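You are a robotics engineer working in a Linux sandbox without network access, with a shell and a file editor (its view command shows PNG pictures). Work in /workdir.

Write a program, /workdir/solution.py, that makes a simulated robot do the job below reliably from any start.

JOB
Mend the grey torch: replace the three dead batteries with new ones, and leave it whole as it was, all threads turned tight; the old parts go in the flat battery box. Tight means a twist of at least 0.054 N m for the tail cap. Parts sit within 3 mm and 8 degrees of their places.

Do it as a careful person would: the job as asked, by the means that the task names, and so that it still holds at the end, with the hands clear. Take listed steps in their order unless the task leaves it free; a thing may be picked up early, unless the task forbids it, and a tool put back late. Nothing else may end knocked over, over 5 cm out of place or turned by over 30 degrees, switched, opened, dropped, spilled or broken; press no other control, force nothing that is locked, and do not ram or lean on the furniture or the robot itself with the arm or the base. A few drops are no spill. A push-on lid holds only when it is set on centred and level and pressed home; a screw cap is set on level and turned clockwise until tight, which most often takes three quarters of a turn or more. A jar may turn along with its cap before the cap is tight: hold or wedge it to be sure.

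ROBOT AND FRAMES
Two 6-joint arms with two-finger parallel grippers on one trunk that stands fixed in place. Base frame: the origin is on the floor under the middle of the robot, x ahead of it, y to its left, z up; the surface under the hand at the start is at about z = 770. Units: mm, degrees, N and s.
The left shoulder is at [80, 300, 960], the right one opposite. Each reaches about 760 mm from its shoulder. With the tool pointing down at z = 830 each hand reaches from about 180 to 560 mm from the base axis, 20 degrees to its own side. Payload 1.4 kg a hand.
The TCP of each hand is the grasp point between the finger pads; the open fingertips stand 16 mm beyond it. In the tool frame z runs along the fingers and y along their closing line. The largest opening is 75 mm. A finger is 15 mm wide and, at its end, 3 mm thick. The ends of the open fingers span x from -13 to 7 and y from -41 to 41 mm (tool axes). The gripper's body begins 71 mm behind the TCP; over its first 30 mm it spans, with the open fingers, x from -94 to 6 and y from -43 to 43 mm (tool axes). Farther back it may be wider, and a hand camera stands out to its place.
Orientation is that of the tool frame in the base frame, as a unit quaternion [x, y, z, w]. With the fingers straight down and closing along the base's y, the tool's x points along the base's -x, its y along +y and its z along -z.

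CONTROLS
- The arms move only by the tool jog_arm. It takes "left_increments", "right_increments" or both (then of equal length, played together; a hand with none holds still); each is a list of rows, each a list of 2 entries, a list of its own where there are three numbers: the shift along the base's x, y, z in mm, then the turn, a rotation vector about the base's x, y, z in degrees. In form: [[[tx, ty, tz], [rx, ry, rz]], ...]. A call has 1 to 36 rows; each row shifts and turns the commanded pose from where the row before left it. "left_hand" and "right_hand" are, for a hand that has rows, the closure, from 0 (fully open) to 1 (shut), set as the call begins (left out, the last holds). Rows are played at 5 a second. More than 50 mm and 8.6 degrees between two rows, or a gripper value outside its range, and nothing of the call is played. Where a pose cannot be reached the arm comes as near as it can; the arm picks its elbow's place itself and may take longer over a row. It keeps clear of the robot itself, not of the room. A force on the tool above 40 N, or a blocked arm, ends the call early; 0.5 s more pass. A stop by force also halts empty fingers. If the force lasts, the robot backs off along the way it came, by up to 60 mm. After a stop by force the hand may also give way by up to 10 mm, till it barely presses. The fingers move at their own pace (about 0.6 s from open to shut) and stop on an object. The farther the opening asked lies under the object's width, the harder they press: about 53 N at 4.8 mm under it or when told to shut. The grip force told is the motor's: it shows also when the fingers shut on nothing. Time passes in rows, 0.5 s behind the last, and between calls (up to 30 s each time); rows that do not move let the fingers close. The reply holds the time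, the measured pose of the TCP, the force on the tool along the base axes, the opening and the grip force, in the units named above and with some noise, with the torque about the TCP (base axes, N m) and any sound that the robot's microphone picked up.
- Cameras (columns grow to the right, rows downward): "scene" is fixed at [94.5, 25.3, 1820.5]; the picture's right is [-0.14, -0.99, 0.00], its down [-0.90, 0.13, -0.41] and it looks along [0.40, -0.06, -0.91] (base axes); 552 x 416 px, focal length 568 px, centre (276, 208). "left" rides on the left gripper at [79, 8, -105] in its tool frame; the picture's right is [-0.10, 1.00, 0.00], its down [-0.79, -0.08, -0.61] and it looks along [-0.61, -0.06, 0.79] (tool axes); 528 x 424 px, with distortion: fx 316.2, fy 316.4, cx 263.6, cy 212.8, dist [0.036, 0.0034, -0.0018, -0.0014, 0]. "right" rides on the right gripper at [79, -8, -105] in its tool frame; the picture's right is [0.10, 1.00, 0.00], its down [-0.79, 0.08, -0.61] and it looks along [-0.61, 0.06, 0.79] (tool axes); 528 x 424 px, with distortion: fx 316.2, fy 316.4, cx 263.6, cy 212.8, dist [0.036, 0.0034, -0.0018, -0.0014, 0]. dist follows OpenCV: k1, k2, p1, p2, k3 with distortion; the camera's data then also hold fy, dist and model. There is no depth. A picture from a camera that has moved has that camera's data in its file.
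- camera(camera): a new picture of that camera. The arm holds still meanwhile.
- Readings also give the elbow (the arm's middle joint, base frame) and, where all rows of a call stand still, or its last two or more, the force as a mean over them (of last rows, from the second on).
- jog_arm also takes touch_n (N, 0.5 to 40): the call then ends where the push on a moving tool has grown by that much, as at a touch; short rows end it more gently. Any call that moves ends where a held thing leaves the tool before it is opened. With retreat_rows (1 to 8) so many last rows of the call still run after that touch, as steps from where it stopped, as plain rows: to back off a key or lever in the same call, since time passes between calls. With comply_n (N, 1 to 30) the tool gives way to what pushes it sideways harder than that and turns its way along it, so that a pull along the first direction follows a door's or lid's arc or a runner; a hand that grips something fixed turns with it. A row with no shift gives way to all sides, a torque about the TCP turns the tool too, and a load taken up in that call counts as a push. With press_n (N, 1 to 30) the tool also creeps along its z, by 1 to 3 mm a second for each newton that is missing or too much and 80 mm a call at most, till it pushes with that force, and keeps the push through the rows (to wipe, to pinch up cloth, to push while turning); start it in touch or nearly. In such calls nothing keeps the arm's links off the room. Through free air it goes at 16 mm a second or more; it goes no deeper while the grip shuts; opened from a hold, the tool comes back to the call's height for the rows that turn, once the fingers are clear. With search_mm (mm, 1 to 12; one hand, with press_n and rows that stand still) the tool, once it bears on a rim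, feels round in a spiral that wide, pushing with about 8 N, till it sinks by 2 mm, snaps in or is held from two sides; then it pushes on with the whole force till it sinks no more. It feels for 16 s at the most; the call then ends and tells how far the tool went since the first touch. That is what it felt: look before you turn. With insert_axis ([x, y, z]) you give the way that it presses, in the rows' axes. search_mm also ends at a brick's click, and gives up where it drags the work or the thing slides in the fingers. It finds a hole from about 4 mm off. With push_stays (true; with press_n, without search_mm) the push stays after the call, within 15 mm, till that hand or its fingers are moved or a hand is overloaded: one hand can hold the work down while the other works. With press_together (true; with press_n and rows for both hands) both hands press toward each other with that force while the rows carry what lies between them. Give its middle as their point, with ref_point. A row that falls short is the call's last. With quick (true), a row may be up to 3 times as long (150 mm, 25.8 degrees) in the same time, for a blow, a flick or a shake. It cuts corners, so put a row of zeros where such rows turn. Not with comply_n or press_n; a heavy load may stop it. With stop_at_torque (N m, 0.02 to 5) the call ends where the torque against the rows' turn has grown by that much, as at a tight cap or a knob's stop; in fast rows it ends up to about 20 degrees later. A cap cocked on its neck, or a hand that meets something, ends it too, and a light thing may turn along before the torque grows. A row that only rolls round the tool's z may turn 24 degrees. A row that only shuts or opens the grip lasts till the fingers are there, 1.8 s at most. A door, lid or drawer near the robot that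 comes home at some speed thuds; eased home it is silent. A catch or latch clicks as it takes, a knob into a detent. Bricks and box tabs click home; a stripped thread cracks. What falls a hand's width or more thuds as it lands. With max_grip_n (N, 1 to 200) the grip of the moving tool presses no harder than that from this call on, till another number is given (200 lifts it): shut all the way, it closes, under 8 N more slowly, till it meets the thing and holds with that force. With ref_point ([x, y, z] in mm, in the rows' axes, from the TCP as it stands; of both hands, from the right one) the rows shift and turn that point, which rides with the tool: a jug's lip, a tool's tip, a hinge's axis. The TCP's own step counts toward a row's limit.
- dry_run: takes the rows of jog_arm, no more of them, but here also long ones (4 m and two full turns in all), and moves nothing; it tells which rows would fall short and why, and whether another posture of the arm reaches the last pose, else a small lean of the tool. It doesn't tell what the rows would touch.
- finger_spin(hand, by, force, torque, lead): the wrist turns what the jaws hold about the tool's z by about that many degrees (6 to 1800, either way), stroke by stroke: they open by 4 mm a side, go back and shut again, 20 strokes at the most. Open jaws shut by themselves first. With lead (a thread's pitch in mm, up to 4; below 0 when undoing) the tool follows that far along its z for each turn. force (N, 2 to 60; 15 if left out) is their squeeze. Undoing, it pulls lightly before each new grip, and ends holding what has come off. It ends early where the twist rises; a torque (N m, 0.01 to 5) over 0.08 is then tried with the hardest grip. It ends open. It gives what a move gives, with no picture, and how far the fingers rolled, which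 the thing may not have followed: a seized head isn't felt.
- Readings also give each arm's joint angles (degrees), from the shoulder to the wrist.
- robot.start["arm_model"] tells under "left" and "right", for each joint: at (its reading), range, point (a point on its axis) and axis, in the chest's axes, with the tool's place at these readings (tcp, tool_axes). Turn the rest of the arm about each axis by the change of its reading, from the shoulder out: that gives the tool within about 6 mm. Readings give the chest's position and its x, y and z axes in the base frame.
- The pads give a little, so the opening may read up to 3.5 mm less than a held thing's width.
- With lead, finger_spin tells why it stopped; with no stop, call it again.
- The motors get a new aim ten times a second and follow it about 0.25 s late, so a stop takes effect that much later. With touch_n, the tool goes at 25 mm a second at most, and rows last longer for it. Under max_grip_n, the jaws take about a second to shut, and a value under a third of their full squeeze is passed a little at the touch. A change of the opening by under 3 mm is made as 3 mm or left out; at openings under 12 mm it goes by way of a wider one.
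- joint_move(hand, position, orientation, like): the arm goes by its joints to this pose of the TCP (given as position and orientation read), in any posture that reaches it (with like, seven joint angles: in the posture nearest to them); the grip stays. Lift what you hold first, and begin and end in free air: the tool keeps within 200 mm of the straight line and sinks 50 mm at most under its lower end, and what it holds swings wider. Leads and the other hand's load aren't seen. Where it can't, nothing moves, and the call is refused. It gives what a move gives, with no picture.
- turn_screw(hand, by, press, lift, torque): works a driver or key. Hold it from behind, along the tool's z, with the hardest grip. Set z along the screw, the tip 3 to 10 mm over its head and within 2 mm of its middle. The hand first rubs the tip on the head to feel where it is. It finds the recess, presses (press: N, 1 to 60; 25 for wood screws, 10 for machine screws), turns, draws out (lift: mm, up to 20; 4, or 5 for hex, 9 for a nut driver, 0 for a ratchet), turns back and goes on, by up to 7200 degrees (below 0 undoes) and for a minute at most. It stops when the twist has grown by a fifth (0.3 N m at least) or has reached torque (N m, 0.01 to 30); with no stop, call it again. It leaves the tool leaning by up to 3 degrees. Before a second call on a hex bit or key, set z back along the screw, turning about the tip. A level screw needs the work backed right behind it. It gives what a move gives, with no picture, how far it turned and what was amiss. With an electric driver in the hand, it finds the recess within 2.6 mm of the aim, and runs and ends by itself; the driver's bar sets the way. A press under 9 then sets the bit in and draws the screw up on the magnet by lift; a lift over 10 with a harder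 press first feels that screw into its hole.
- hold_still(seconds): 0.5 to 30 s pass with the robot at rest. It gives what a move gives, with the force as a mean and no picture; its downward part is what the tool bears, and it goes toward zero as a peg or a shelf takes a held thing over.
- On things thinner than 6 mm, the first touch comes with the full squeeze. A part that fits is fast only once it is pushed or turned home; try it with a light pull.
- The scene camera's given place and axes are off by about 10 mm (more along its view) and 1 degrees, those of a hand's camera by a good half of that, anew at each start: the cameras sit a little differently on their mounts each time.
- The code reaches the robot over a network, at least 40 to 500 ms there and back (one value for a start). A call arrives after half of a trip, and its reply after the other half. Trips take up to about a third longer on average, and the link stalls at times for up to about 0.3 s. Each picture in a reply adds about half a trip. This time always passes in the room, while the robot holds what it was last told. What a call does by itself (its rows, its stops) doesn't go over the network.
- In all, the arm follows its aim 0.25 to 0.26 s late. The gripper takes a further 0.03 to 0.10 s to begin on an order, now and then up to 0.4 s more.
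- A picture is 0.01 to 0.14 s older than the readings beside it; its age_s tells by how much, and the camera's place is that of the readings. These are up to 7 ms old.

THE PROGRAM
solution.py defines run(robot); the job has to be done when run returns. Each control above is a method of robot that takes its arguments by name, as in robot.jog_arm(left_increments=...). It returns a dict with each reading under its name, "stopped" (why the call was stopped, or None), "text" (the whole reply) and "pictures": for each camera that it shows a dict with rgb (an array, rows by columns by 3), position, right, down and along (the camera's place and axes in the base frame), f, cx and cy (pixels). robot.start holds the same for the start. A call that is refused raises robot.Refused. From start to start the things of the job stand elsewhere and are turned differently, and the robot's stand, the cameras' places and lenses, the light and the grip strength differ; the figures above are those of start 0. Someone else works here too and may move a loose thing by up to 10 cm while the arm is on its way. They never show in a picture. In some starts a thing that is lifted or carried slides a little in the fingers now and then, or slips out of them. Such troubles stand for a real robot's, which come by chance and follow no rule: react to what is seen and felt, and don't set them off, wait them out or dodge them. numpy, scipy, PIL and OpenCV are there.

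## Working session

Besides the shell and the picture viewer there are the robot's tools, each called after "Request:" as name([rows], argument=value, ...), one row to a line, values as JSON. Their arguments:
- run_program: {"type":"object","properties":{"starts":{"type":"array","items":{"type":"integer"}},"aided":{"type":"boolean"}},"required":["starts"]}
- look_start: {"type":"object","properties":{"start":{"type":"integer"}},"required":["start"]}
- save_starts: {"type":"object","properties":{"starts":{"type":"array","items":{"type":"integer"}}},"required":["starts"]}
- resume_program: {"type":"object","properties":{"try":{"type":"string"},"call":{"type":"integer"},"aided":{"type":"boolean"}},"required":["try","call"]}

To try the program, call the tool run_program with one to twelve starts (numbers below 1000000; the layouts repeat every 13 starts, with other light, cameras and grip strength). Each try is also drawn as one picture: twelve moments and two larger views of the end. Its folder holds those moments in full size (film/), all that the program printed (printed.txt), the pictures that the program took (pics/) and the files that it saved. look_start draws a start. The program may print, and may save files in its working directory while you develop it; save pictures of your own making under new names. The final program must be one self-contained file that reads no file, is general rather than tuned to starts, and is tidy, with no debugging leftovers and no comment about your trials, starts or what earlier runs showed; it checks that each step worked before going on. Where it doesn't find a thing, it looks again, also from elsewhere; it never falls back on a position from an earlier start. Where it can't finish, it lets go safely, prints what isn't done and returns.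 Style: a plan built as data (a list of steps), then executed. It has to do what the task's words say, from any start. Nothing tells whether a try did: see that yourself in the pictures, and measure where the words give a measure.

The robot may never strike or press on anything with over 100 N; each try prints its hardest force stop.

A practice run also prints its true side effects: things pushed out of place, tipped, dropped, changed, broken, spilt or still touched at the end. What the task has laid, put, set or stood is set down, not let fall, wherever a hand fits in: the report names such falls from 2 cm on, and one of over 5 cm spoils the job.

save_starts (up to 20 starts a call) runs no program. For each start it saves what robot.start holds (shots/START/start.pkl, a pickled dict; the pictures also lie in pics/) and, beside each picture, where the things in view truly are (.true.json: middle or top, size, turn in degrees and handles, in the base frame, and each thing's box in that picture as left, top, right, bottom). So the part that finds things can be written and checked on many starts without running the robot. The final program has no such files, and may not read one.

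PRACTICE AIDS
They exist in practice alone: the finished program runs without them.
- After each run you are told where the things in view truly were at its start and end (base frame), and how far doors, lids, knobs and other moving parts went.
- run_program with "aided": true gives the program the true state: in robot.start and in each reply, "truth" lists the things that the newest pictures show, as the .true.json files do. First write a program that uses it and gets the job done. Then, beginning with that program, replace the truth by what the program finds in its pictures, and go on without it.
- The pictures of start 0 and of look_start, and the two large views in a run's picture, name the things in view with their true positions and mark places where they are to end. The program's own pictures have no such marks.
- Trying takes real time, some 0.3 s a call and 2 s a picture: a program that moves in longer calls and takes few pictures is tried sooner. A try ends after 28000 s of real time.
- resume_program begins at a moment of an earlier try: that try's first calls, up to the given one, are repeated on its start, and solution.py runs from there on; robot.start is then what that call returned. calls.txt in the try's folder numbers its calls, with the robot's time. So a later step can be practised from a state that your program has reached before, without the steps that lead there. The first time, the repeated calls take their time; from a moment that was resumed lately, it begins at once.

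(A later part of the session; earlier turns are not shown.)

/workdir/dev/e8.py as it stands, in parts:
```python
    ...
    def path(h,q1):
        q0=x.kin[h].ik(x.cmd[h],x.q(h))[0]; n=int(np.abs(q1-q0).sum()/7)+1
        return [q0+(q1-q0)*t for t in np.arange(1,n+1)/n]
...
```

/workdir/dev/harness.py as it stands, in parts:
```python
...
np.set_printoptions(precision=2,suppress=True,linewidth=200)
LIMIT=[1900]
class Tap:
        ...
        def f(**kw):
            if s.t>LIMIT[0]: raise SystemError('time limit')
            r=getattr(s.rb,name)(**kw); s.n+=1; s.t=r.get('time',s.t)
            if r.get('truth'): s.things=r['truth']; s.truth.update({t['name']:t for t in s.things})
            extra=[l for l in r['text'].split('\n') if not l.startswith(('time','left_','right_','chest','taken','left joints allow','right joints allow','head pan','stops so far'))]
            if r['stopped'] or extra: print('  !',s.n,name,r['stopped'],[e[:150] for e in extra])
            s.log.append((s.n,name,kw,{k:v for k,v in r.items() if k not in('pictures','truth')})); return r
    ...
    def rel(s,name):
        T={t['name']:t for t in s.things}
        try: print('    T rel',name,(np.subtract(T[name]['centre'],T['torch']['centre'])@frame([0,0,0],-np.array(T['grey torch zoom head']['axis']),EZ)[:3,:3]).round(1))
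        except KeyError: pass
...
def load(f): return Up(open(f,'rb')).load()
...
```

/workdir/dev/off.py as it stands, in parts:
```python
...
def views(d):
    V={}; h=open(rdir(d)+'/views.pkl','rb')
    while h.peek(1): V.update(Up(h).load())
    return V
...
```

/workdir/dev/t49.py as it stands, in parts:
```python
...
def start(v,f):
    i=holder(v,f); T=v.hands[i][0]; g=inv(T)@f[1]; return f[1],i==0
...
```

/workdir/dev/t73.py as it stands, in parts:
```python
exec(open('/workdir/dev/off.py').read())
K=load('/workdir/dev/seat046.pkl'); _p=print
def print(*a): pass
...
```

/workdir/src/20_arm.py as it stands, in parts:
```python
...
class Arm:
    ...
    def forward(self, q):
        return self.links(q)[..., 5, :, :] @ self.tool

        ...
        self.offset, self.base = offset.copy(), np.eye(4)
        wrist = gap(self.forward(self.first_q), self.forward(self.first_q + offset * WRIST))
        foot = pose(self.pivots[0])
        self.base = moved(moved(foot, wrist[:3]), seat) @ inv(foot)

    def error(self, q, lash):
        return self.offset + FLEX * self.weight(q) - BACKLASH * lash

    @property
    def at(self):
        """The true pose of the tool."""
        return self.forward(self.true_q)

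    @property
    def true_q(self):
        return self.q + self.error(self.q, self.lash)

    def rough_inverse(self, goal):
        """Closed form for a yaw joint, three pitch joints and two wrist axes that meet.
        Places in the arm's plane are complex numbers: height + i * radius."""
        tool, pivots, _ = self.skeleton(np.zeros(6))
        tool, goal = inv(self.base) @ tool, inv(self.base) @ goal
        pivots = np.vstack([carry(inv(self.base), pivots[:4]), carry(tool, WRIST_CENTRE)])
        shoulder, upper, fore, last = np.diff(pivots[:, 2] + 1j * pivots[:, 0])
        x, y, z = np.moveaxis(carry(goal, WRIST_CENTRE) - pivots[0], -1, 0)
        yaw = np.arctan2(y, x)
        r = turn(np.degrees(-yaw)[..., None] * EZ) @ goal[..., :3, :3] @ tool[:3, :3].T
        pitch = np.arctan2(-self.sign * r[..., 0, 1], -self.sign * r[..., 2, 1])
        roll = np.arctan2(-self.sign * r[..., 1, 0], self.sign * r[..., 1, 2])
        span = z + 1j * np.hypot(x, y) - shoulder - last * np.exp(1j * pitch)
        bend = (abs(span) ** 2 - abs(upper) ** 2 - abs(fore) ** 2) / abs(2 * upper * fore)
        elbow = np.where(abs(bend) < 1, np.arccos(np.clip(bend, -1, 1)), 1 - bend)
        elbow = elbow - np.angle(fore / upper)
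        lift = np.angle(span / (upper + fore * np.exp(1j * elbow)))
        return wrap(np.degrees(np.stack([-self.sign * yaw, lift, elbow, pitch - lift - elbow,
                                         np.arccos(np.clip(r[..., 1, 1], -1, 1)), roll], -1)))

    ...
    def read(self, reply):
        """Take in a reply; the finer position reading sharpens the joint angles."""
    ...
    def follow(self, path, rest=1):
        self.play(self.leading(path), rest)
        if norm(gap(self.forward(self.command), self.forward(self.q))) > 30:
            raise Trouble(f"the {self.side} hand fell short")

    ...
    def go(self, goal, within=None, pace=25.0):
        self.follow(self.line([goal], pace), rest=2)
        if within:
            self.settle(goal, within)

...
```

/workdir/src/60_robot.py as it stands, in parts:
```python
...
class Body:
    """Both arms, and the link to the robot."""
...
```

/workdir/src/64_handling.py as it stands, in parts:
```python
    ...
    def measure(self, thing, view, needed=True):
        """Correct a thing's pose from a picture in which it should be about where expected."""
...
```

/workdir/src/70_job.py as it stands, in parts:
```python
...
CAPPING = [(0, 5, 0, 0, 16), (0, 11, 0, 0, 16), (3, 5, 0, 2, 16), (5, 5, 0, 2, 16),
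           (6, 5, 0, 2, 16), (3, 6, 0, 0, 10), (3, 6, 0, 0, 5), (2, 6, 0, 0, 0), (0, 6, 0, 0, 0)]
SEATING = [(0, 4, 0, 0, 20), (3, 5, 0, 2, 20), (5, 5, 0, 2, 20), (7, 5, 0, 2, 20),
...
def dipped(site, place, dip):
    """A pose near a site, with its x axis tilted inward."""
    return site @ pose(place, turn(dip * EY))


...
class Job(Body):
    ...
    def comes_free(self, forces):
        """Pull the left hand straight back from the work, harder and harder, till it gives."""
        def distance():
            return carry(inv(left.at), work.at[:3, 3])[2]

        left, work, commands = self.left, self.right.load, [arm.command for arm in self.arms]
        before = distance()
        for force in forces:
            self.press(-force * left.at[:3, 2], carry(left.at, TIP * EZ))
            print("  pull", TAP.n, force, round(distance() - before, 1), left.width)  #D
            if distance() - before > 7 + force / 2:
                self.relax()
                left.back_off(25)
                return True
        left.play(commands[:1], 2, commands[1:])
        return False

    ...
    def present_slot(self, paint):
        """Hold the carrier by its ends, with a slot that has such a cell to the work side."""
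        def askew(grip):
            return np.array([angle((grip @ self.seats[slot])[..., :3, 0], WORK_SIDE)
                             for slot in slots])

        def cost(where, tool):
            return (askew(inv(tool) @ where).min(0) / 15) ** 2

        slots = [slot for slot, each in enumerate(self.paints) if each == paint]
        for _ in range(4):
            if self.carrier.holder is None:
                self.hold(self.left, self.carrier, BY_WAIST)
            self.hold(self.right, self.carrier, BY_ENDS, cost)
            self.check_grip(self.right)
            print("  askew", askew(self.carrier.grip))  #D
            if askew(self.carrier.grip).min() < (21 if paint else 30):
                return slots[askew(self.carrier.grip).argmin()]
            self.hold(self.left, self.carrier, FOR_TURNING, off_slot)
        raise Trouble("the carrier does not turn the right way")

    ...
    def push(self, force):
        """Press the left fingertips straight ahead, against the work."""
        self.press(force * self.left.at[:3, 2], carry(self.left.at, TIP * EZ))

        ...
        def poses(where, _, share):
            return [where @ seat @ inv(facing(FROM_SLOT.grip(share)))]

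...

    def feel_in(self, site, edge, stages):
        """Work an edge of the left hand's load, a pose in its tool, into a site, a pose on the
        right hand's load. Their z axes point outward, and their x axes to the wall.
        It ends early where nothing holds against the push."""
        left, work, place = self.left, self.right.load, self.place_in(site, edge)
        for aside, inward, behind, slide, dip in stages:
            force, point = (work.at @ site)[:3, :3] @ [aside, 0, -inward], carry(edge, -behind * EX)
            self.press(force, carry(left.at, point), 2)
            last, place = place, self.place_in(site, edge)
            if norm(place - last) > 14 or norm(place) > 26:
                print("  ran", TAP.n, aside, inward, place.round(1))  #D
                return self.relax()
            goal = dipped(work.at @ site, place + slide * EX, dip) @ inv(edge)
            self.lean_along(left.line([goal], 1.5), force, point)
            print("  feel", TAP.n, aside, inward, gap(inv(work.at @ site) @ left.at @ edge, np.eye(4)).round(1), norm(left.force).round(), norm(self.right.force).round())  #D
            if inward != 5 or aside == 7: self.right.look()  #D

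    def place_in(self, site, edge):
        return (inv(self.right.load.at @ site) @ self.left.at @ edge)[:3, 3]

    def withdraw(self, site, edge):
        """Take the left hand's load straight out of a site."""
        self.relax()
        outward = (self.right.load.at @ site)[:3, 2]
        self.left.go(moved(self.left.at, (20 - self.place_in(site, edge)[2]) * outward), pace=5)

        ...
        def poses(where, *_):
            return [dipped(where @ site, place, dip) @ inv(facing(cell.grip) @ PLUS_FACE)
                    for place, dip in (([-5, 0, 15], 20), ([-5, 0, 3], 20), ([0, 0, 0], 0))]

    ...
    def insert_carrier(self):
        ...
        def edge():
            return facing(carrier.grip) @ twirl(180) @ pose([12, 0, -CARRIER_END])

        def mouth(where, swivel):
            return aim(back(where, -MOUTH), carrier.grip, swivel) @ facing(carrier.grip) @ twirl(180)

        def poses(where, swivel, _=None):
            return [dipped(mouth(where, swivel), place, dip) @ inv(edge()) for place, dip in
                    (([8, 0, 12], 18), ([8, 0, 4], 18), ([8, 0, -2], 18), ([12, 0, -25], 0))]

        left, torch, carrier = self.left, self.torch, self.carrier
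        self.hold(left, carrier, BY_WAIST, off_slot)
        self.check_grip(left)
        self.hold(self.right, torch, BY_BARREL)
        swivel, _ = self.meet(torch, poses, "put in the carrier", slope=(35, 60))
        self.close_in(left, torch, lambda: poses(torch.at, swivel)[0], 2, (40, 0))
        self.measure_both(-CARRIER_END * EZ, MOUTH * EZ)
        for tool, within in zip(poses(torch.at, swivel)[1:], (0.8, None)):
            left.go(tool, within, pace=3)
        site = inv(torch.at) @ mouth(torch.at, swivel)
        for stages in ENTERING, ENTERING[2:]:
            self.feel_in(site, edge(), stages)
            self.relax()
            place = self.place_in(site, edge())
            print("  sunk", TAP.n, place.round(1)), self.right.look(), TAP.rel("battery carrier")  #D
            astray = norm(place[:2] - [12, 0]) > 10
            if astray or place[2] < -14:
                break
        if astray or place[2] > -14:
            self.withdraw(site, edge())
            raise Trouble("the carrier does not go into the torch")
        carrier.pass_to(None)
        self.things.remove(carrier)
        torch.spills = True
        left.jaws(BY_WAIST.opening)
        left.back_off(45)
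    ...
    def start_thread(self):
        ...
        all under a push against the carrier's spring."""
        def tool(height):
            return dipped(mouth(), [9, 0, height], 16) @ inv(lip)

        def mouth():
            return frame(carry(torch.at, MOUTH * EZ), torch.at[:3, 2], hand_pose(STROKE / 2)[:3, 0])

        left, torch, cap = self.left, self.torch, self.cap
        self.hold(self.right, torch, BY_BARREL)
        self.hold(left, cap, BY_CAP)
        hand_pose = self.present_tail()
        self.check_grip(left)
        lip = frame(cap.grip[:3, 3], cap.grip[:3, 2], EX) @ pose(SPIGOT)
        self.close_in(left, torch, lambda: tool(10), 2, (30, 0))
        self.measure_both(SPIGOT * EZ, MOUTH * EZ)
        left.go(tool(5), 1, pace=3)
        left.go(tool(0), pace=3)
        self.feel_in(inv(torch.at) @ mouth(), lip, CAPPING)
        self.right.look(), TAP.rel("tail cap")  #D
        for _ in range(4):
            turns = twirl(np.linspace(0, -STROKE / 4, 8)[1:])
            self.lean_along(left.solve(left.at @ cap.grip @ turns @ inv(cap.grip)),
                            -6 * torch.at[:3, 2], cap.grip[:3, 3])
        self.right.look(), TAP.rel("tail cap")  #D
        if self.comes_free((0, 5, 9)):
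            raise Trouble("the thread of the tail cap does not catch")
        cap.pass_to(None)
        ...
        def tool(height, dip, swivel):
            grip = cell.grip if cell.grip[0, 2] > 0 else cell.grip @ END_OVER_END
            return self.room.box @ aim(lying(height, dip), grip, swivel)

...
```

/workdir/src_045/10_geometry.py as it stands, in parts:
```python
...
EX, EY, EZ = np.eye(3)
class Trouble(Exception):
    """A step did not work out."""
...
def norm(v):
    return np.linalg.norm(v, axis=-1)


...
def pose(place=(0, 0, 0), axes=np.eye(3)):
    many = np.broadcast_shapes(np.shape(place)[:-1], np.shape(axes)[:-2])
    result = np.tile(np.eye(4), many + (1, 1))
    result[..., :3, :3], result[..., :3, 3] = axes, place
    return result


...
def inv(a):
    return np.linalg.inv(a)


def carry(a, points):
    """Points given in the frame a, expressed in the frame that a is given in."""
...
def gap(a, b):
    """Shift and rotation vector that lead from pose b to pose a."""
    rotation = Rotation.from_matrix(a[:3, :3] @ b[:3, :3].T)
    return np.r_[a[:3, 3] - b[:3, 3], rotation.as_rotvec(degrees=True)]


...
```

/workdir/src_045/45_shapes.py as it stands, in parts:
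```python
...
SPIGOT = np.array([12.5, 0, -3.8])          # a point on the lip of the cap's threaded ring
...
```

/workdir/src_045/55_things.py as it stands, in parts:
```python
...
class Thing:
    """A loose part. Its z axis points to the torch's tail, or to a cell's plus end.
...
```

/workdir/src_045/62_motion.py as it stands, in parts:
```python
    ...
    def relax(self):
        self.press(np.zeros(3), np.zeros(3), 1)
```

```bash
cd /workdir && python3 - <<'E'
import sys; sys.path.insert(0,'/workdir/dev'); from ed import *
sub('70','''           (6, 5, 0, 2, 16), (3, 6, 0, 0, 10),''','''           (6, 6, 0, 2, 16), (3, 6, 0, 0, 10),''',
'''    def feel_in(self, site, edge, stages):
        """Work an edge of the left hand's load, a pose in its tool, into a site, a pose on the
        right hand's load. Their z axes point outward, and their x axes to the wall.
        It ends early where nothing holds against the push."""
''','''    def touch_down(self, site, edge, across, dip):
        """Lower an edge of the left hand's load, a pose in its tool, onto a site, a pose on the
        right hand's load. Their z axes point outward, and their x axes to the wall."""
        for _ in range(4):
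            for height, within in (4, 0.8), (-1, None):
                goal = dipped(self.right.load.at @ site, [across, 0, height], dip)
                self.left.go(goal @ inv(edge), within, pace=3)
            print("  down", TAP.n, self.place_in(site, edge).round(1))  #D
            if norm((self.place_in(site, edge)[:2] - [across, 0]) / [2.5, 1.5]) < 1:
                return

    def feel_in(self, site, edge, stages):
        """Work an edge into a site. It ends early where nothing holds against the push."""
''',
'''        for tool, within in zip(poses(torch.at, swivel)[1:], (0.8, None)):
            left.go(tool, within, pace=3)
        site = inv(torch.at) @ mouth(torch.at, swivel)
''','''        site = inv(torch.at) @ mouth(torch.at, swivel)
        self.touch_down(site, edge(), 8, 18)
''',
'''(([8, 0, 12], 18), ([8, 0, 4], 18), ([8, 0, -2], 18), ([12, 0, -25], 0))''','''(([8, 0, 12], 18), ([8, 0, -2], 18), ([12, 0, -25], 0))''',
'''TAP.rel("battery carrier")  #D


''','''TAP.rel("battery carrier")  #D

''',
'''        def tool(height):
            return dipped(mouth(), [9, 0, height], 16) @ inv(lip)

''','',
'''lambda: tool(10), 2, (30, 0))''','''lambda: dipped(mouth(), [9, 0, 10], 16) @ inv(lip), 2, (30, 0))''',
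'''        left.go(tool(5), 1, pace=3)
        left.go(tool(0), pace=3)
        self.feel_in(inv(torch.at) @ mouth(), lip, CAPPING)
''','''        site = inv(torch.at) @ mouth()
        self.touch_down(site, lip, 9, 16)
        self.feel_in(site, lip, CAPPING)
''',
'''        for _ in range(4):
            turns = twirl''','''        for _ in range(4):
            print("  lip", TAP.n, self.place_in(site, cap.grip @ pose(SPIGOT * EZ)).round(1))  #D
            if norm(self.place_in(site, cap.grip @ pose(SPIGOT * EZ))) > 10:
                self.withdraw(site, lip)
                raise Trouble("the tail cap has slid off the torch's mouth")
            turns = twirl''')
sub('64','''        self.relax()
        for arm in self.arms:
            if arm.load is not None and arm.width < 4:''','''        self.relax()
        for arm in self.arms:
            if arm.lag > 20:
                arm.command = arm.q
            if arm.load is not None and arm.width < 4:''')
sub('20','''        if norm(gap(self.forward(self.command), self.forward(self.q))) > 30:''','''        if self.lag > 30:''',
'''    def rough_inverse(self''','''    @property
    def lag(self):
        """How far the tool is from where it is told to be."""
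        return norm(gap(self.forward(self.command), self.forward(self.q)))

    def rough_inverse(self''')
E
sed -i 's/LIMIT=\[1900\]/LIMIT=[2200]/' dev/harness.py
sed -n '/mark 7[0-9][0-9] /,$p' runs/046_start30/log.txt | cut -c1-160 | head -70
```

```text
== mark 728 t=1146 put in new cell 2 01:02 281 MB
  measure 729 r carrier [-1.4  1.  -2.1 -0.   0.   0.1] 0.67 turn 0+-3 err 9
  askew [111.8]
  choose hand over the carrier [ 392.82  -33.02  862.47 -172.03   13.82  -48.73   80.74    0.28] 1.84
  measure 734 r carrier [-0.3 -0.3 -1.3 -0.1  0.3 -0. ] 0.63 turn 0+-5 err 7
  measure 738 l carrier [ 4.5  0.8 -1.   2.3 -0.8 -1.6] 0.27 turn -2+-5 err 11
  measure 742 l carrier [-3.9 -0.4  1.   0.1 -0.5  0.4] 0.27 turn 0+-5 err 10
  measure 749 l carrier [ 1.6  2.8 -0.6  0.2  0.2  0.7] 0.24 turn 0+-4 err 10
  unsettled 759 [-1.04 -1.84  0.57 -0.72  0.01 -0.58]
  grip 9.3
pull out dead cell 3: the left hand got no proper hold of the carrier
  TROUBLE 762 ['carry_out', 'pull_cell', 'present_slot', 'hold', 'hand_over', 'grip']
  measure 765 r carrier [-0.8 -2.3  0.7 -0.1  0.1 -0.4] 0.64 turn 0+-5 err 10
  askew [114.29]
  choose hand over the carrier [ 325.15   21.66  879.25 -162.25    3.36  -59.24   68.58    0.42] 1.38
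  measure 771 r carrier [-0.3 -0.1  1.1 -0.1  0.5  0.2] 0.7 turn 0+-5 err 11
  measure 774 l carrier [ 0.7  1.3 -1.5  2.3  0.9 -0.2] 0.2 turn -2+-4 err 15
  measure 776 l carrier [-0.3 -1.1 -1.1  7.4  1.4 -0.8] 0.22 turn -8+-7 err 21
  measure 783 l carrier [-0.6 -2.6 14.9  4.4  2.8 -0.7] 0.25 turn -5+-7 err 29
  unsettled 793 [ 1.06 -6.    8.79 -1.37 -2.17 -1.71]
  grip 9.3
pull out dead cell 3: the left hand got no proper hold of the carrier
  TROUBLE 796 ['carry_out', 'pull_cell', 'present_slot', 'hold', 'hand_over', 'grip']
  measure 799 r carrier [  1.3   2.9 -10.2  -6.8  -3.3   0.4] 0.55 turn 8+-7 err 17
  askew [121.79]
  choose hand over the carrier [ 326.7    25.01  850.   -163.31   11.45  -61.58   60.15    0.34] 0.93
  measure 803 r carrier [ 1.6 -0.4  3.9  0.1 -0.2  0.3] 0.56 turn 0+-5 err 18
  measure 806 l carrier [ 1.7 -3.4  5.9 -0.1  0.5  0.2] 0.48 turn 0+-5 err 19
  measure 809 l carrier [ 1.4 -0.7 -0.9  2.2  0.9 -0.8] 0.45 turn -2+-5 err 23
  measure 811 l carrier [-1.2  0.2  0.6  2.7 -0.3 -0.2] 0.35 turn -2+-5 err 24
  grip 817 carrier 21.1
  choose hand over the carrier [278.68  88.73 918.82  30.18  19.22 -40.47  67.29   0.66] 3.8
  measure 824 l carrier [ 0.3 -3.3  0.4  9.   3.5  3.2] 0.31 turn 10+-7 err 1
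  measure 827 r carrier [-2.3  8.5  0.5  3.1  2.8  3.5] 0.74 turn 5+-7 err -7
  measure 831 r carrier [ 0.9 -3.1 -1.2 -3.9 -2.6 -1.7] 0.67 turn -5+-6 err -2
  measure 836 r carrier [ 0.8 -0.5  0.  -2.1 -0.4 -1.8] 0.57 turn -2+-6 err 0
  grip 844 carrier 52.6
  measure 848 r carrier [ 0.1  0.2  0.3  0.  -0.2  0.3] 0.79 turn 0+-6 err -1
  askew [10.47]
  choose pull a cell [ 338.09 -120.    896.11 -166.5    -4.87  -82.72  124.38    0.26] 2.4
  measure 854 r carrier [-0.8 -0.5  0.2  2.3  0.9  1. ] 0.89 turn -2+-3 err 7
  measure 857 l carrier [ 0.   1.1  5.1 -5.  -0.6 -0.8] 0.58 turn 5+-5 err 0
  measure 864 l carrier [ 1.6 -1.3 -2.1  2.4  0.7  0.4] 0.5 turn -2+-5 err 2
  ring [0.05 0.59]
  grip 871 dead cell 8.7
  pull 873 7 2.8 8.7
  pull 874 10 27.6 8.7
  measure 877 l dead cell [ 0.6 -0.1  0.  -0.1  0.8 -1. ] 1.04
== mark 877 t=1364 pull out dead cell 3 01:10 281 MB
  choose set down the dead cell [335.82 112.95  -8.55   0.54   0.19   0.84] 0.3
  measure 879 l dead cell [-0.1  0.2 -0.   0.  -0.1 -0. ] 1.26
  unsettled 887 [-0.74  0.26 -0.52  0.32 -0.31 -0.15]
  measure 892 l dead cell [ 0.3 -0.5 -0.1 -0.   0.4 -0.2] 1.12
== mark 892 t=1383 lay dead cell 3 aside 01:11 281 MB
  choose pick up the new cell [-97.6   0.5] 2.56
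  measure 895 l new cell [ 1.  -1.9  0.   0.   0.  -0. ] 0.33
  measure 898 l new cell [ 0.1 -0.2  0.   0.  -0.   0. ] 0.35
  measure 900 l new cell [-0.1 -0.3 -0.2  0.   0.   0. ] 0.45
  grip 903 new cell 9.1
  choose set down the new cell [477.07 358.08  -0.28 180.    -0.02   0.22] 0.38
  measure 906 l new cell [ 0.4 -0.1  0.7  0.   1.   0. ] 0.75
  measure 915 l new cell [-3.3  1.3 -0.8  0.   0.   0.1] 0.98
== mark 915 t=1418 fetch new cell 3 01:12 281 MB
  measure 916 r carrier [-0.4  0.3 -4.9  0.4 -1.3 -0.4] 0.9 turn 0+-2 err 2
  askew [10.48]
  choose pick up the new cell [-0.49  0.12] 0.63
  measure 919 l new cell [ 3.3 -0.2 -1.1  0.   0.5  0.3] 1.32
  measure 923 l new cell [ 0.8 -0.3 -0.6 -0.   0.2 -0.3] 1.33
  measure 927 l new cell [ 0.   0.1 -0.4  0.   0.3  0.1] 1.24
  grip 932 new cell 9.1
```

```bash
cd /workdir && cat fv.py | head -30; timeout 200 ./fv.py 046_start30 260 2 3 738 742 749 774 776 783
```

```text
#!/usr/bin/env python3
# fv.py run size scale cols n...   views with their fits -> v/a.png
exec(open('/workdir/dev/off.py').read())
V=views(sys.argv[1]); size,sc,cols=int(sys.argv[2]),float(sys.argv[3]),int(sys.argv[4]); K=sorted(V); ns=[]
for a in sys.argv[5:] or [':']:
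    if ':' in a: ns+=eval(f'K[{a}]')
    elif '..' in a: lo,hi=map(int,a.split('..')); ns+=[k for k in K if lo<=k<=hi]
    else: ns.append(int(a))
ims=[];L=[]
for n in ns:
    v=V[n]; F=getattr(v,'fits',[]); best={}
    for f in F:
        if f[3]>=best.get(id(f[0]),f)[3]: best[id(f[0])]=f
    F=list(best.values())
    ims.append(crop(v,F[-1][2][:3,3] if F else carry(v.tool,8*EZ),size,sc,[Outline(f[0],f[2],v,2).points for f in F])); L.append(f'{n}{v.side[0]} '+' '.join(f'{f[3]:.2f}' for f in F))
sheet(ims,cols,labels=L)
```

View /workdir/v/a.png

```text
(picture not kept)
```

```bash
cd /workdir && cat dev/off.py | head -40; cat > dev/t70.py <<'E'
exec(open('/workdir/dev/off.py').read())
run=sys.argv[1]; lo,hi=int(sys.argv[2]),int(sys.argv[3])
V=views(run)
for n in sorted(V):
    if lo<=n<=hi:
        v=V[n]; F=[f for f in getattr(v,'fits',[]) if f[0].fins]
        c=[t['centre'] for t in v.truth if t['name']=='battery carrier']
        if F:
            R=v.hands
            rt=[h for h in v.hands][0 if v.side=='right' else 1]
            rt=rt[0] if isinstance(rt,tuple) else rt
            print(n,v.side[0],'guess',carry(inv(rt),F[-1][1][:3,3]).round(1),'fit',carry(inv(rt),F[-1][2][:3,3]).round(1),round(F[-1][3],2),'true',carry(inv(rt),np.add(c[0],[-3.3,0,-2.8])).round(1) if c else '')
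E
timeout 300 python3 dev/t70.py 046_start30 560 812
```

```text
# offline access to the solution's source
import glob,pickle,sys,time,os,json
exec(''.join(open(f).read() for f in sorted(glob.glob('/workdir/src/*.py'))))
np.set_printoptions(precision=2,suppress=True,linewidth=200)
def oldviews(d):
    log=pickle.load(open(f'/workdir/runs/{d}/log.pkl','rb')); st=log[0][2]; A={h:Arm(None,st,h) for h in('left','right')}; V=[]
    for n,kw,r in log:
        if 'left_position' in r:
            for a in A.values(): a.read(r)
        if n=='camera' and kw['camera']!='scene': V.append(View(r['pictures'][kw['camera']],A[kw['camera']]))
    return list(A.values()),V
exec(open('/workdir/dev/harness.py').read())
def rdir(d): return sorted(glob.glob('/workdir/runs/'+('*' if d=='last' else d+'*' if len(d)==3 else d)))[-1]
def views(d):
    V={}; h=open(rdir(d)+'/views.pkl','rb')
    while h.peek(1): V.update(Up(h).load())
    return V
def state(d,n=None):
    d=rdir(d).split('/')[-1]
    fs=sorted(glob.glob(f'/workdir/runs/{d}/state_*.pkl'),key=lambda f:int(f.split('_')[-1][:-4])); return refresh(load(fs[-1] if n is None else f'/workdir/runs/{d}/state_{n}.pkl'))
def sheet(ims,cols=3,out='a',labels=None,gam=.6):
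    h=max(i.shape[0] for i in ims); w=max(i.shape[1] for i in ims); W=np.zeros((h*-(-len(ims)//cols),w*min(cols,len(ims)),3),np.uint8)
    for k,i in enumerate(ims):
        i=np.ascontiguousarray((255*(np.clip(i if i.ndim==3 else np.dstack([i]*3),0,255)/255)**gam).astype(np.uint8))
        if labels is not None: cv2.putText(i,str(labels[k]),(2,12),0,.45,(255,255,0))
        W[h*(k//cols):,w*(k%cols):][:i.shape[0],:i.shape[1]]=i
    cv2.imwrite(f'/workdir/v/{out}.png',W[:,:,::-1])
def crop(v,at=None,size=180,sc=2,pts=(),im=None):
    c=v.project(v.tool[:3,3] if at is None else np.array(at,float)); o=np.round(c-size/2)
    i=cv2.warpAffine(v.rgb if im is None else im,np.array([[sc,0,-o[0]*sc],[0,sc,-o[1]*sc]],float),(int(size*sc),)*2,flags=cv2.INTER_CUBIC)
    for P,col in zip(pts,((0,255,0),(0,255,255),(255,0,255),(255,255,0))*9):
        for p in (v.project(np.reshape(P,(-1,3)))-o)*sc: cv2.circle(i,tuple(int(x) for x in np.round(p)),1,col,-1) if np.size(P)<30 else cv2.circle(i,tuple(int(x) for x in np.round(p)),0,col,-1)
    return i
def plot(*ys,w=500,h=300,x=None,step=None):
    im=np.full((h,w,3),255,np.uint8); lo,hi=min(np.min(y) for y in ys),max(np.max(y) for y in ys)+1e-9
    Y=lambda y:h-8-(np.array(y)-lo)/(hi-lo)*(h-16); step=step or 10**np.round(np.log10((hi-lo)/5))
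    for g in np.arange(np.ceil(lo/step),hi/step)*step: cv2.line(im,(0,int(Y(g))),(w,int(Y(g))),(215,)*3); cv2.putText(im,f'{g:.4g}',(0,int(Y(g))),0,.35,(0,0,0))
    for y,c in zip(ys,((255,0,0),(0,0,255),(0,150,0),(200,0,200),(0,170,170),(0,0,0))*9):
        X=np.arange(len(y)) if x is None else np.array(x); P=np.c_[(X-X.min())/np.ptp(X)*(w-40)+35,Y(y)]; cv2.polylines(im,[(P*16).astype(np.int32)],False,c,1,cv2.LINE_AA,4)
    return im
565 r guess [-1.9 -0.   6.4] fit [-1.8  1.7  6.2] 0.58 true [-3.6  0.6  5.5]
572 r guess [-2.   0.   6.1] fit [-2.1  1.1  5.9] 0.64 true [ 1.6 -0.3  6.8]
575 l guess [0.2 0.  3. ] fit [ 4.7 -0.8  6.2] 0.49 true [ 1.6 -0.   6.6]
580 l guess [0.7 0.  2.8] fit [ 2.2 -0.7  4.8] 0.48 true [ 1.4 -0.6  6.7]
647 r guess [-1.7  0.   6.2] fit [-2.6  1.1  7.1] 0.62 true [ 0.7 -1.3  6.3]
671 r guess [-2.8 -0.   6.9] fit [-5.   0.7  9.2] 0.74 true [0.3 0.8 6.6]
673 l guess [-1.5  0.   4.9] fit [-0.5 -0.1  5.3] 0.75 true [0.2 0.1 7.1]
678 l guess [-6.4 -0.  11.8] fit [-9.4  2.5  9.4] 0.19 true [0.2 0.3 7. ]
680 l guess [-6.4 -0.  11.6] fit [-1.2 -0.7  4.1] 0.68 true [0.2 0.3 7. ]
681 r guess [-4.8  0.   9.4] fit [-5.8  0.5 10.3] 0.74 true [0.2 0.3 7. ]
714 r guess [-4.   0.  11.6] fit [-4.2  0.3 11.8] 0.59 true [-0.7  1.2  3.9]
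728 r guess [-4.9 -0.  11.3] fit [-6.9 -1.  14.1] 0.62 true [-0.7  1.2  6. ]
729 r guess [-6.7  0.  14.3] fit [-8.4 -1.4 16.3] 0.67 true [-0.7  1.2  6. ]
734 r guess [-8.6  0.  16.2] fit [-9.4 -1.4 17.3] 0.63 true [ 1.4 -1.6  3.4]
738 l guess [-9.3 -0.  17.1] fit [-9.2  3.2 17.3] 0.27 true [ 1.6 -1.7  3.7]
742 l guess [-9.4 -0.  17.3] fit [-9.  -0.8 17.3] 0.27 true [ 1.8 -0.8  3.5]
749 l guess [-9.  -0.  16.6] fit [-7.   1.2 18.9] 0.24 true [-0.8  0.3  2.6]
765 r guess [-8.8 -0.  17.7] fit [-8.6 -0.1 17.3] 0.64 true [ 1.1 -1.8  4.1]
771 r guess [-8.4  0.  17.4] fit [-7.7 -0.4 16.5] 0.7 true [ 0.6 -1.2  5.4]
774 l guess [-8.5  0.  17.8] fit [-8.1  0.7 18.2] 0.2 true [ 0.3 -1.2  5.6]
776 l guess [-9.1  0.  18.9] fit [-9.6  0.2 18.3] 0.22 true [ 1.  -1.3  5. ]
783 l guess [-5.1 -0.  12. ] fit [-0.4 -2.   6.4] 0.25 true [-1.2  0.6  3.5]
799 r guess [-6.9  0.  17.1] fit [-6.2  0.5 15.1] 0.55 true [ 1.  -1.5  5.9]
803 r guess [-5.6 -0.  15.6] fit [-3.5  1.1 11.9] 0.56 true [ 1.  -0.4  5.2]
806 l guess [-2.5 -0.   9.6] fit [-1.4  0.7  5.2] 0.48 true [ 0.7 -0.4  5.5]
809 l guess [-2.7 -0.   9.5] fit [-2.7  2.   4.8] 0.45 true [ 0.6 -0.3  5.5]
811 l guess [-2.8 -0.   9.7] fit [-2.   0.8  5. ] 0.35 true [ 1.2 -0.6  5. ]
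```

```bash
cd /workdir; cat > dev/t71.py <<'E'
exec(open('/workdir/dev/off.py').read())
run=sys.argv[1]; lo,hi=int(sys.argv[2]),int(sys.argv[3])
V=views(run)
class H: side='right'
class TAP: n=0; phase=staticmethod(lambda w:0)
_p=print; print=lambda *a,**k:None
T=Thing('carrier',None,None,None,None); T.holder=H; T.doubt=5
for n in sorted(V):
    if lo<=n<=hi:
        v=V[n]; F=[f for f in getattr(v,'fits',[]) if f[0].fins]
        c=[t['centre'] for t in v.truth if t['name']=='battery carrier']
        if F:
            rt=[h for h in v.hands][0 if v.side=='right' else 1]
            H.at=rt=rt[0] if isinstance(rt,tuple) else rt
            if T.grip is None: T.grip=T.sighted=inv(rt)@F[-1][1]
            T.shape=F[-1][0]; k=len(v.fits)
            ok=Body.measure(Body.__new__(Body),T,v,False)
            _p(n,v.side[0],'old',carry(inv(rt),F[-1][2][:3,3]).round(1),round(F[-1][3],2),'new',T.sighted[:3,3].round(1),round(v.fits[-1][3],2),'true',carry(inv(rt),np.add(c[0],[-3.3,0,-2.8])).round(1) if c else '')
E
timeout 500 python3 dev/t71.py 046_start30 560 812
```

```text
565 r old [-1.8  1.7  6.2] 0.58 new [-1.8  1.7  6.3] 0.58 true [-3.6  0.6  5.5]
572 r old [-2.1  1.1  5.9] 0.64 new [-2.1  1.1  5.9] 0.65 true [ 1.6 -0.3  6.8]
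575 l old [ 4.7 -0.8  6.2] 0.49 new [0.8 1.3 3.1] 0.49 true [ 1.6 -0.   6.6]
580 l old [ 2.2 -0.7  4.8] 0.48 new [0.6 0.5 3.3] 0.48 true [ 1.4 -0.6  6.7]
647 r old [-2.6  1.1  7.1] 0.62 new [-1.8  1.1  6. ] 0.62 true [ 0.7 -1.3  6.3]
671 r old [-5.   0.7  9.2] 0.74 new [-2.   0.6  6. ] 0.77 true [0.3 0.8 6.6]
673 l old [-0.5 -0.1  5.3] 0.75 new [-0.6 -0.5  5. ] 0.69 true [0.2 0.1 7.1]
678 l old [-9.4  2.5  9.4] 0.19 new [ 0.1 -0.3  3. ] 0.88 true [0.2 0.3 7. ]
680 l old [-1.2 -0.7  4.1] 0.68 new [-0.7  1.2  2.2] 0.81 true [0.2 0.3 7. ]
681 r old [-5.8  0.5 10.3] 0.74 new [-2.   0.9  5.8] 0.69 true [0.2 0.3 7. ]
714 r old [-4.2  0.3 11.8] 0.59 new [-0.1  0.6  7. ] 0.53 true [-0.7  1.2  3.9]
728 r old [-6.9 -1.  14.1] 0.62 new [-2.1  1.2  5.5] 0.77 true [-0.7  1.2  6. ]
729 r old [-8.4 -1.4 16.3] 0.67 new [-2.   1.2  5.5] 0.76 true [-0.7  1.2  6. ]
734 r old [-9.4 -1.4 17.3] 0.63 new [-2.3  1.2  5.1] 0.79 true [ 1.4 -1.6  3.4]
738 l old [-9.2  3.2 17.3] 0.27 new [-0.5  1.3  3.7] 0.67 true [ 1.6 -1.7  3.7]
742 l old [-9.  -0.8 17.3] 0.27 new [-0.2  1.1  3.2] 0.88 true [ 1.8 -0.8  3.5]
749 l old [-7.   1.2 18.9] 0.24 new [-0.7 -0.2  3. ] 0.92 true [-0.8  0.3  2.6]
765 r old [-8.6 -0.1 17.3] 0.64 new [-2.   1.   5.3] 0.73 true [ 1.1 -1.8  4.1]
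771 r old [-7.7 -0.4 16.5] 0.7 new [-1.3  1.   5.8] 0.79 true [ 0.6 -1.2  5.4]
774 l old [-8.1  0.7 18.2] 0.2 new [0.6 0.8 3.6] 0.59 true [ 0.3 -1.2  5.6]
776 l old [-9.6  0.2 18.3] 0.22 new [0.6 0.4 3.5] 0.53 true [ 1.  -1.3  5. ]
783 l old [-0.4 -2.   6.4] 0.25 new [ 0.7 -0.5  2.5] 0.6 true [-1.2  0.6  3.5]
799 r old [-6.2  0.5 15.1] 0.55 new [-2.5  1.1  5.1] 0.5 true [ 1.  -1.5  5.9]
803 r old [-3.5  1.1 11.9] 0.56 new [-0.3  0.8  6.6] 0.69 true [ 1.  -0.4  5.2]
806 l old [-1.4  0.7  5.2] 0.48 new [ 0.4 -0.3  4.8] 0.58 true [ 0.7 -0.4  5.5]
809 l old [-2.7  2.   4.8] 0.45 new [1.2 0.3 3.3] 0.54 true [ 0.6 -0.3  5.5]
811 l old [-2.   0.8  5. ] 0.35 new [ 0.8 -0.2  3.7] 0.51 true [ 1.2 -0.6  5. ]
```

```bash
cd /workdir; python3 - <<'E'
import pickle
s=pickle.load(open('shots/1/start.pkl','rb'))
print(s['arm_model']['right']['range'])
E
grep -n -B12 -A14 "TROUBLE 865" runs/046_start22/log.txt | cut -c1-200; echo; grep -n -B14 -A10 "TROUBLE 265" runs/046_start30/log.txt | cut -c1-200; echo;  grep -n -B8 -A10 "TROUBLE 84" runs/046_start38/log.txt | cut -c1-330 | head -24
```

```text
[[-148.0, 173.0], [-88.0, 118.0], [0.0, 0.0], [2.0, 175.0], [-88.0, 88.0], [2.0, 178.0], [-118.0, 118.0]]
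283-  ring [ 0.76 -0.01]
284-== mark 839 t=1263 put in new cell 3 01:09 306 MB
285-  choose hand over the carrier [262.62  65.85 876.14   0.58 -34.39  64.04 -58.6    0.92] 1.83
286-  measure 844 r carrier [ 2.   1.1  2.1  2.4  0.5 -0.9] 0.29 turn 2+-9 err 3
287-  measure 847 l carrier [-4.  -5.5 -0.5  1.6  0.4 -2.1] 0.74 turn 2+-6 err -1
288-  measure 850 l carrier [-0.  -0.1  0.7 -2.4  0.4  1. ] 0.72 turn -2+-4 err 1
289-  measure 852 l carrier [ 0.6  2.1  1.   0.7 -0.9  1. ] 0.65 turn 0+-3 err 1
290-  grip 858 carrier 18.4
291-  measure 862 l carrier [-0.9 -1.1  0.2  0.3  1.6 -3.9] 0.79 turn 2+-4 err -2
292-  choose pick up the torch [-0.75  0.14] 0.63
293-  measure 865 r torch [-1.7  5.3  0.5  0.  -0.  -1.2] 0.06
294-put the carrier back: the torch is not where it should be
295:  TROUBLE 865 ['carry_out', 'insert_carrier', 'hold', 'pick', 'close_in', 'measure']
296-  choose look [  0.22  -0.34 126.53 310.  ] 0.21
297-  choose look [  0.35   0.18 130.82 310.27] 0.26
298-  choose look [ -0.15   0.38  80.36 310.  ] 0.21
299-  spot torch [0.67, 0.67, 0.5, 0.5] [(array([ 272., -148.,  784.]), 0.23), (array([ 259., -160.,  785.]), 0.53), (array([ 289., -133.,  784.]), 0.21), (array([ 285., -138.,  785.]), 0.17)]
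300-  measure 875 l carrier [-0.  -0.4  0.2 -0.3  0.2 -0.4] 0.83 turn 0+-3 err 0
301-  choose pick up the torch [-0.48  0.83] 0.69
302-  measure 878 r torch [ 1.5  0.1 -2.9 -0.   0.   0.1] 0.68
303-  measure 880 r torch [ 0.2  0.6  0.2  0.  -0.  -0. ] 0.67
304-  measure 883 r torch [-0.3 -0.3  1.  -0.2  0.2 -0.1] 0.65
305-  grip 886 torch 28.2
306-  choose put in the carrier [374.42 -57.13 885.8  -25.83  47.68  -5.14 -61.86   1.  ] 1.88
307-  choose make way [266.1  114.67 850.     6.26] 1.14
308-  measure 894 r torch [ 1.1 -0.4  0.5 -1.2 -1.2  0.5] 0.64
309-  measure 896 l torch [ 0.5 -0.3  1.4  2.6  2.1 -1.3] 0.7

65-  tilt 225 [ 0.6  -3.64  2.96 -0.3  -0.65 -1.11]
66-  tilt 229 [-1.85 -8.54 -0.61  0.06  0.03 -0.69]
67-  tilt 231 [ 1.91 -5.07  0.24  0.15  0.21 -0.54]
68-  measure 234 l torch [-0.1  0.6  1.4 -0.1  0.3  0.9] 0.49
69-  grip 239 carrier 20.5
70-  measure 241 l carrier [-1.8 -2.7 -3.2 35.8 11.5 -0.3] 0.42 turn 38+-9 err 4
71-== mark 241 t=445 take out the carrier 00:35 281 MB
72-  choose set down the torch [ 343.89 -116.83  -16.4   180.      0.07    0.54] 0.63
73-  measure 244 r torch [ 0.5  1.3  0.5 -0.1  2.3  1. ] 0.68
74-  measure 257 r torch [ 0.8 -0.3 -3.2 -0.   1.2 -0.5] 0.64
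75-  choose hand over the carrier [ 422.22  -82.87  940.98 -175.63    1.11   86.19  -87.16    0.68] 2.91
76-  measure 263 l carrier [  0.   -3.    0.5 -12.3  -2.1   3.1] 0.58 turn 12+-8 err 8
77-  ! 265 jog_arm None ['heard: thud']
78-pull out dead cell 1: the carrier has slipped
79:  TROUBLE 265 ['carry_out', 'pull_cell', 'present_slot', 'hold', 'hand_over', 'close_in', 'travel', 'follow', 'play']
80-  choose look [  0.24  -0.33 119.43 312.84] 0.37
81-  choose look [  0.35   0.2  114.54 310.  ] 0.24
82-  choose look [ -0.18   0.36  84.81 310.  ] 0.18
83-  spot carrier [0.6, 0.6, 0.46, 0.46] [(array([422., -95., 775.]), 0.38), (array([422., -95., 776.]), 0.38), (array([ 303., -267.,  780.]), 0.11), (array([ 302., -267.,  780.]), 0.1)]
84-  choose pick up the carrier [-0.01  0.06] 206.11
85-    cost [0.98] [-0.   0.1]
86-      [('left', array([  51.,   63.,   54.,   63.,   90., -136.]), np.float64(-19.0))] room [-8.1]
87-      [('left', array([  51.,   60.,   47.,   73.,   90., -136.]), np.float64(-19.0))] room [31.2]
88-      [('left', array([  51.,   60.,   50.,   70.,   90., -136.]), np.float64(-19.0))] room [17.9]
89-  choose pick up the carrier [0.18 0.55] 3.74

8-  choose look [  0.34   0.22 126.3  310.  ] 0.2
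9-  choose look [ -0.19   0.35  85.9  310.  ] 0.19
10-  choose look [ -0.06  -0.4  -82.77 310.  ] 0.31
11-  choose look [   0.39   -0.1  -121.58  310.  ] 0.17
12-  choose look [   0.13    0.38 -110.41  310.  ] 0.22
13-stand [356.  132.  789.5] 0.5907691217410644
14-  cells [(array([369.,  85., 796.]), 0.0), (array([333.,  89., 796.]), 0.0), (array([378., 130., 796.]), -0.01), (array([340., 133., 797.]), 0.38), (array([376., 174., 795.]), 0.0), (array([344., 177., 797.]), 0.41)]
15-find the torch and the new cells: a new cell is not in the stand
16:  TROUBLE 84 ['carry_out', 'take_stock', 'spot_cells']
17-stand [356.  132.  789.5] 0.7293006629737497
18-box [ 500.  -296.   809.5] 0.5017925332596469 [ 501.89 -296.87  810.09] 0.3452934931440451
19-  choose look [  0.26  -0.32 112.25 310.  ] 0.22
20-  choose look [  0.34   0.22 122.85 310.  ] 0.21
21-  choose look [ -0.19   0.35  83.54 310.  ] 0.21
22-  choose look [ -0.06  -0.4   86.12 310.  ] 0.27
23-  choose look [  0.39  -0.1  108.81 310.  ] 0.2
24-  choose look [  0.13   0.38  43.81 310.  ] 0.19
25-stand [356.  132.  789.5] 0.7926145005661752
26-  cells [(array([365.,  82., 796.]), 0.03), (array([336.,  88., 797.]), 0.36), (array([372., 128., 796.]), -0.03), (array([340., 133., 797.]), 0.45), (array([380., 173., 796.]), -0.0), (array([343., 179., 797.]), 0.45)]
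```

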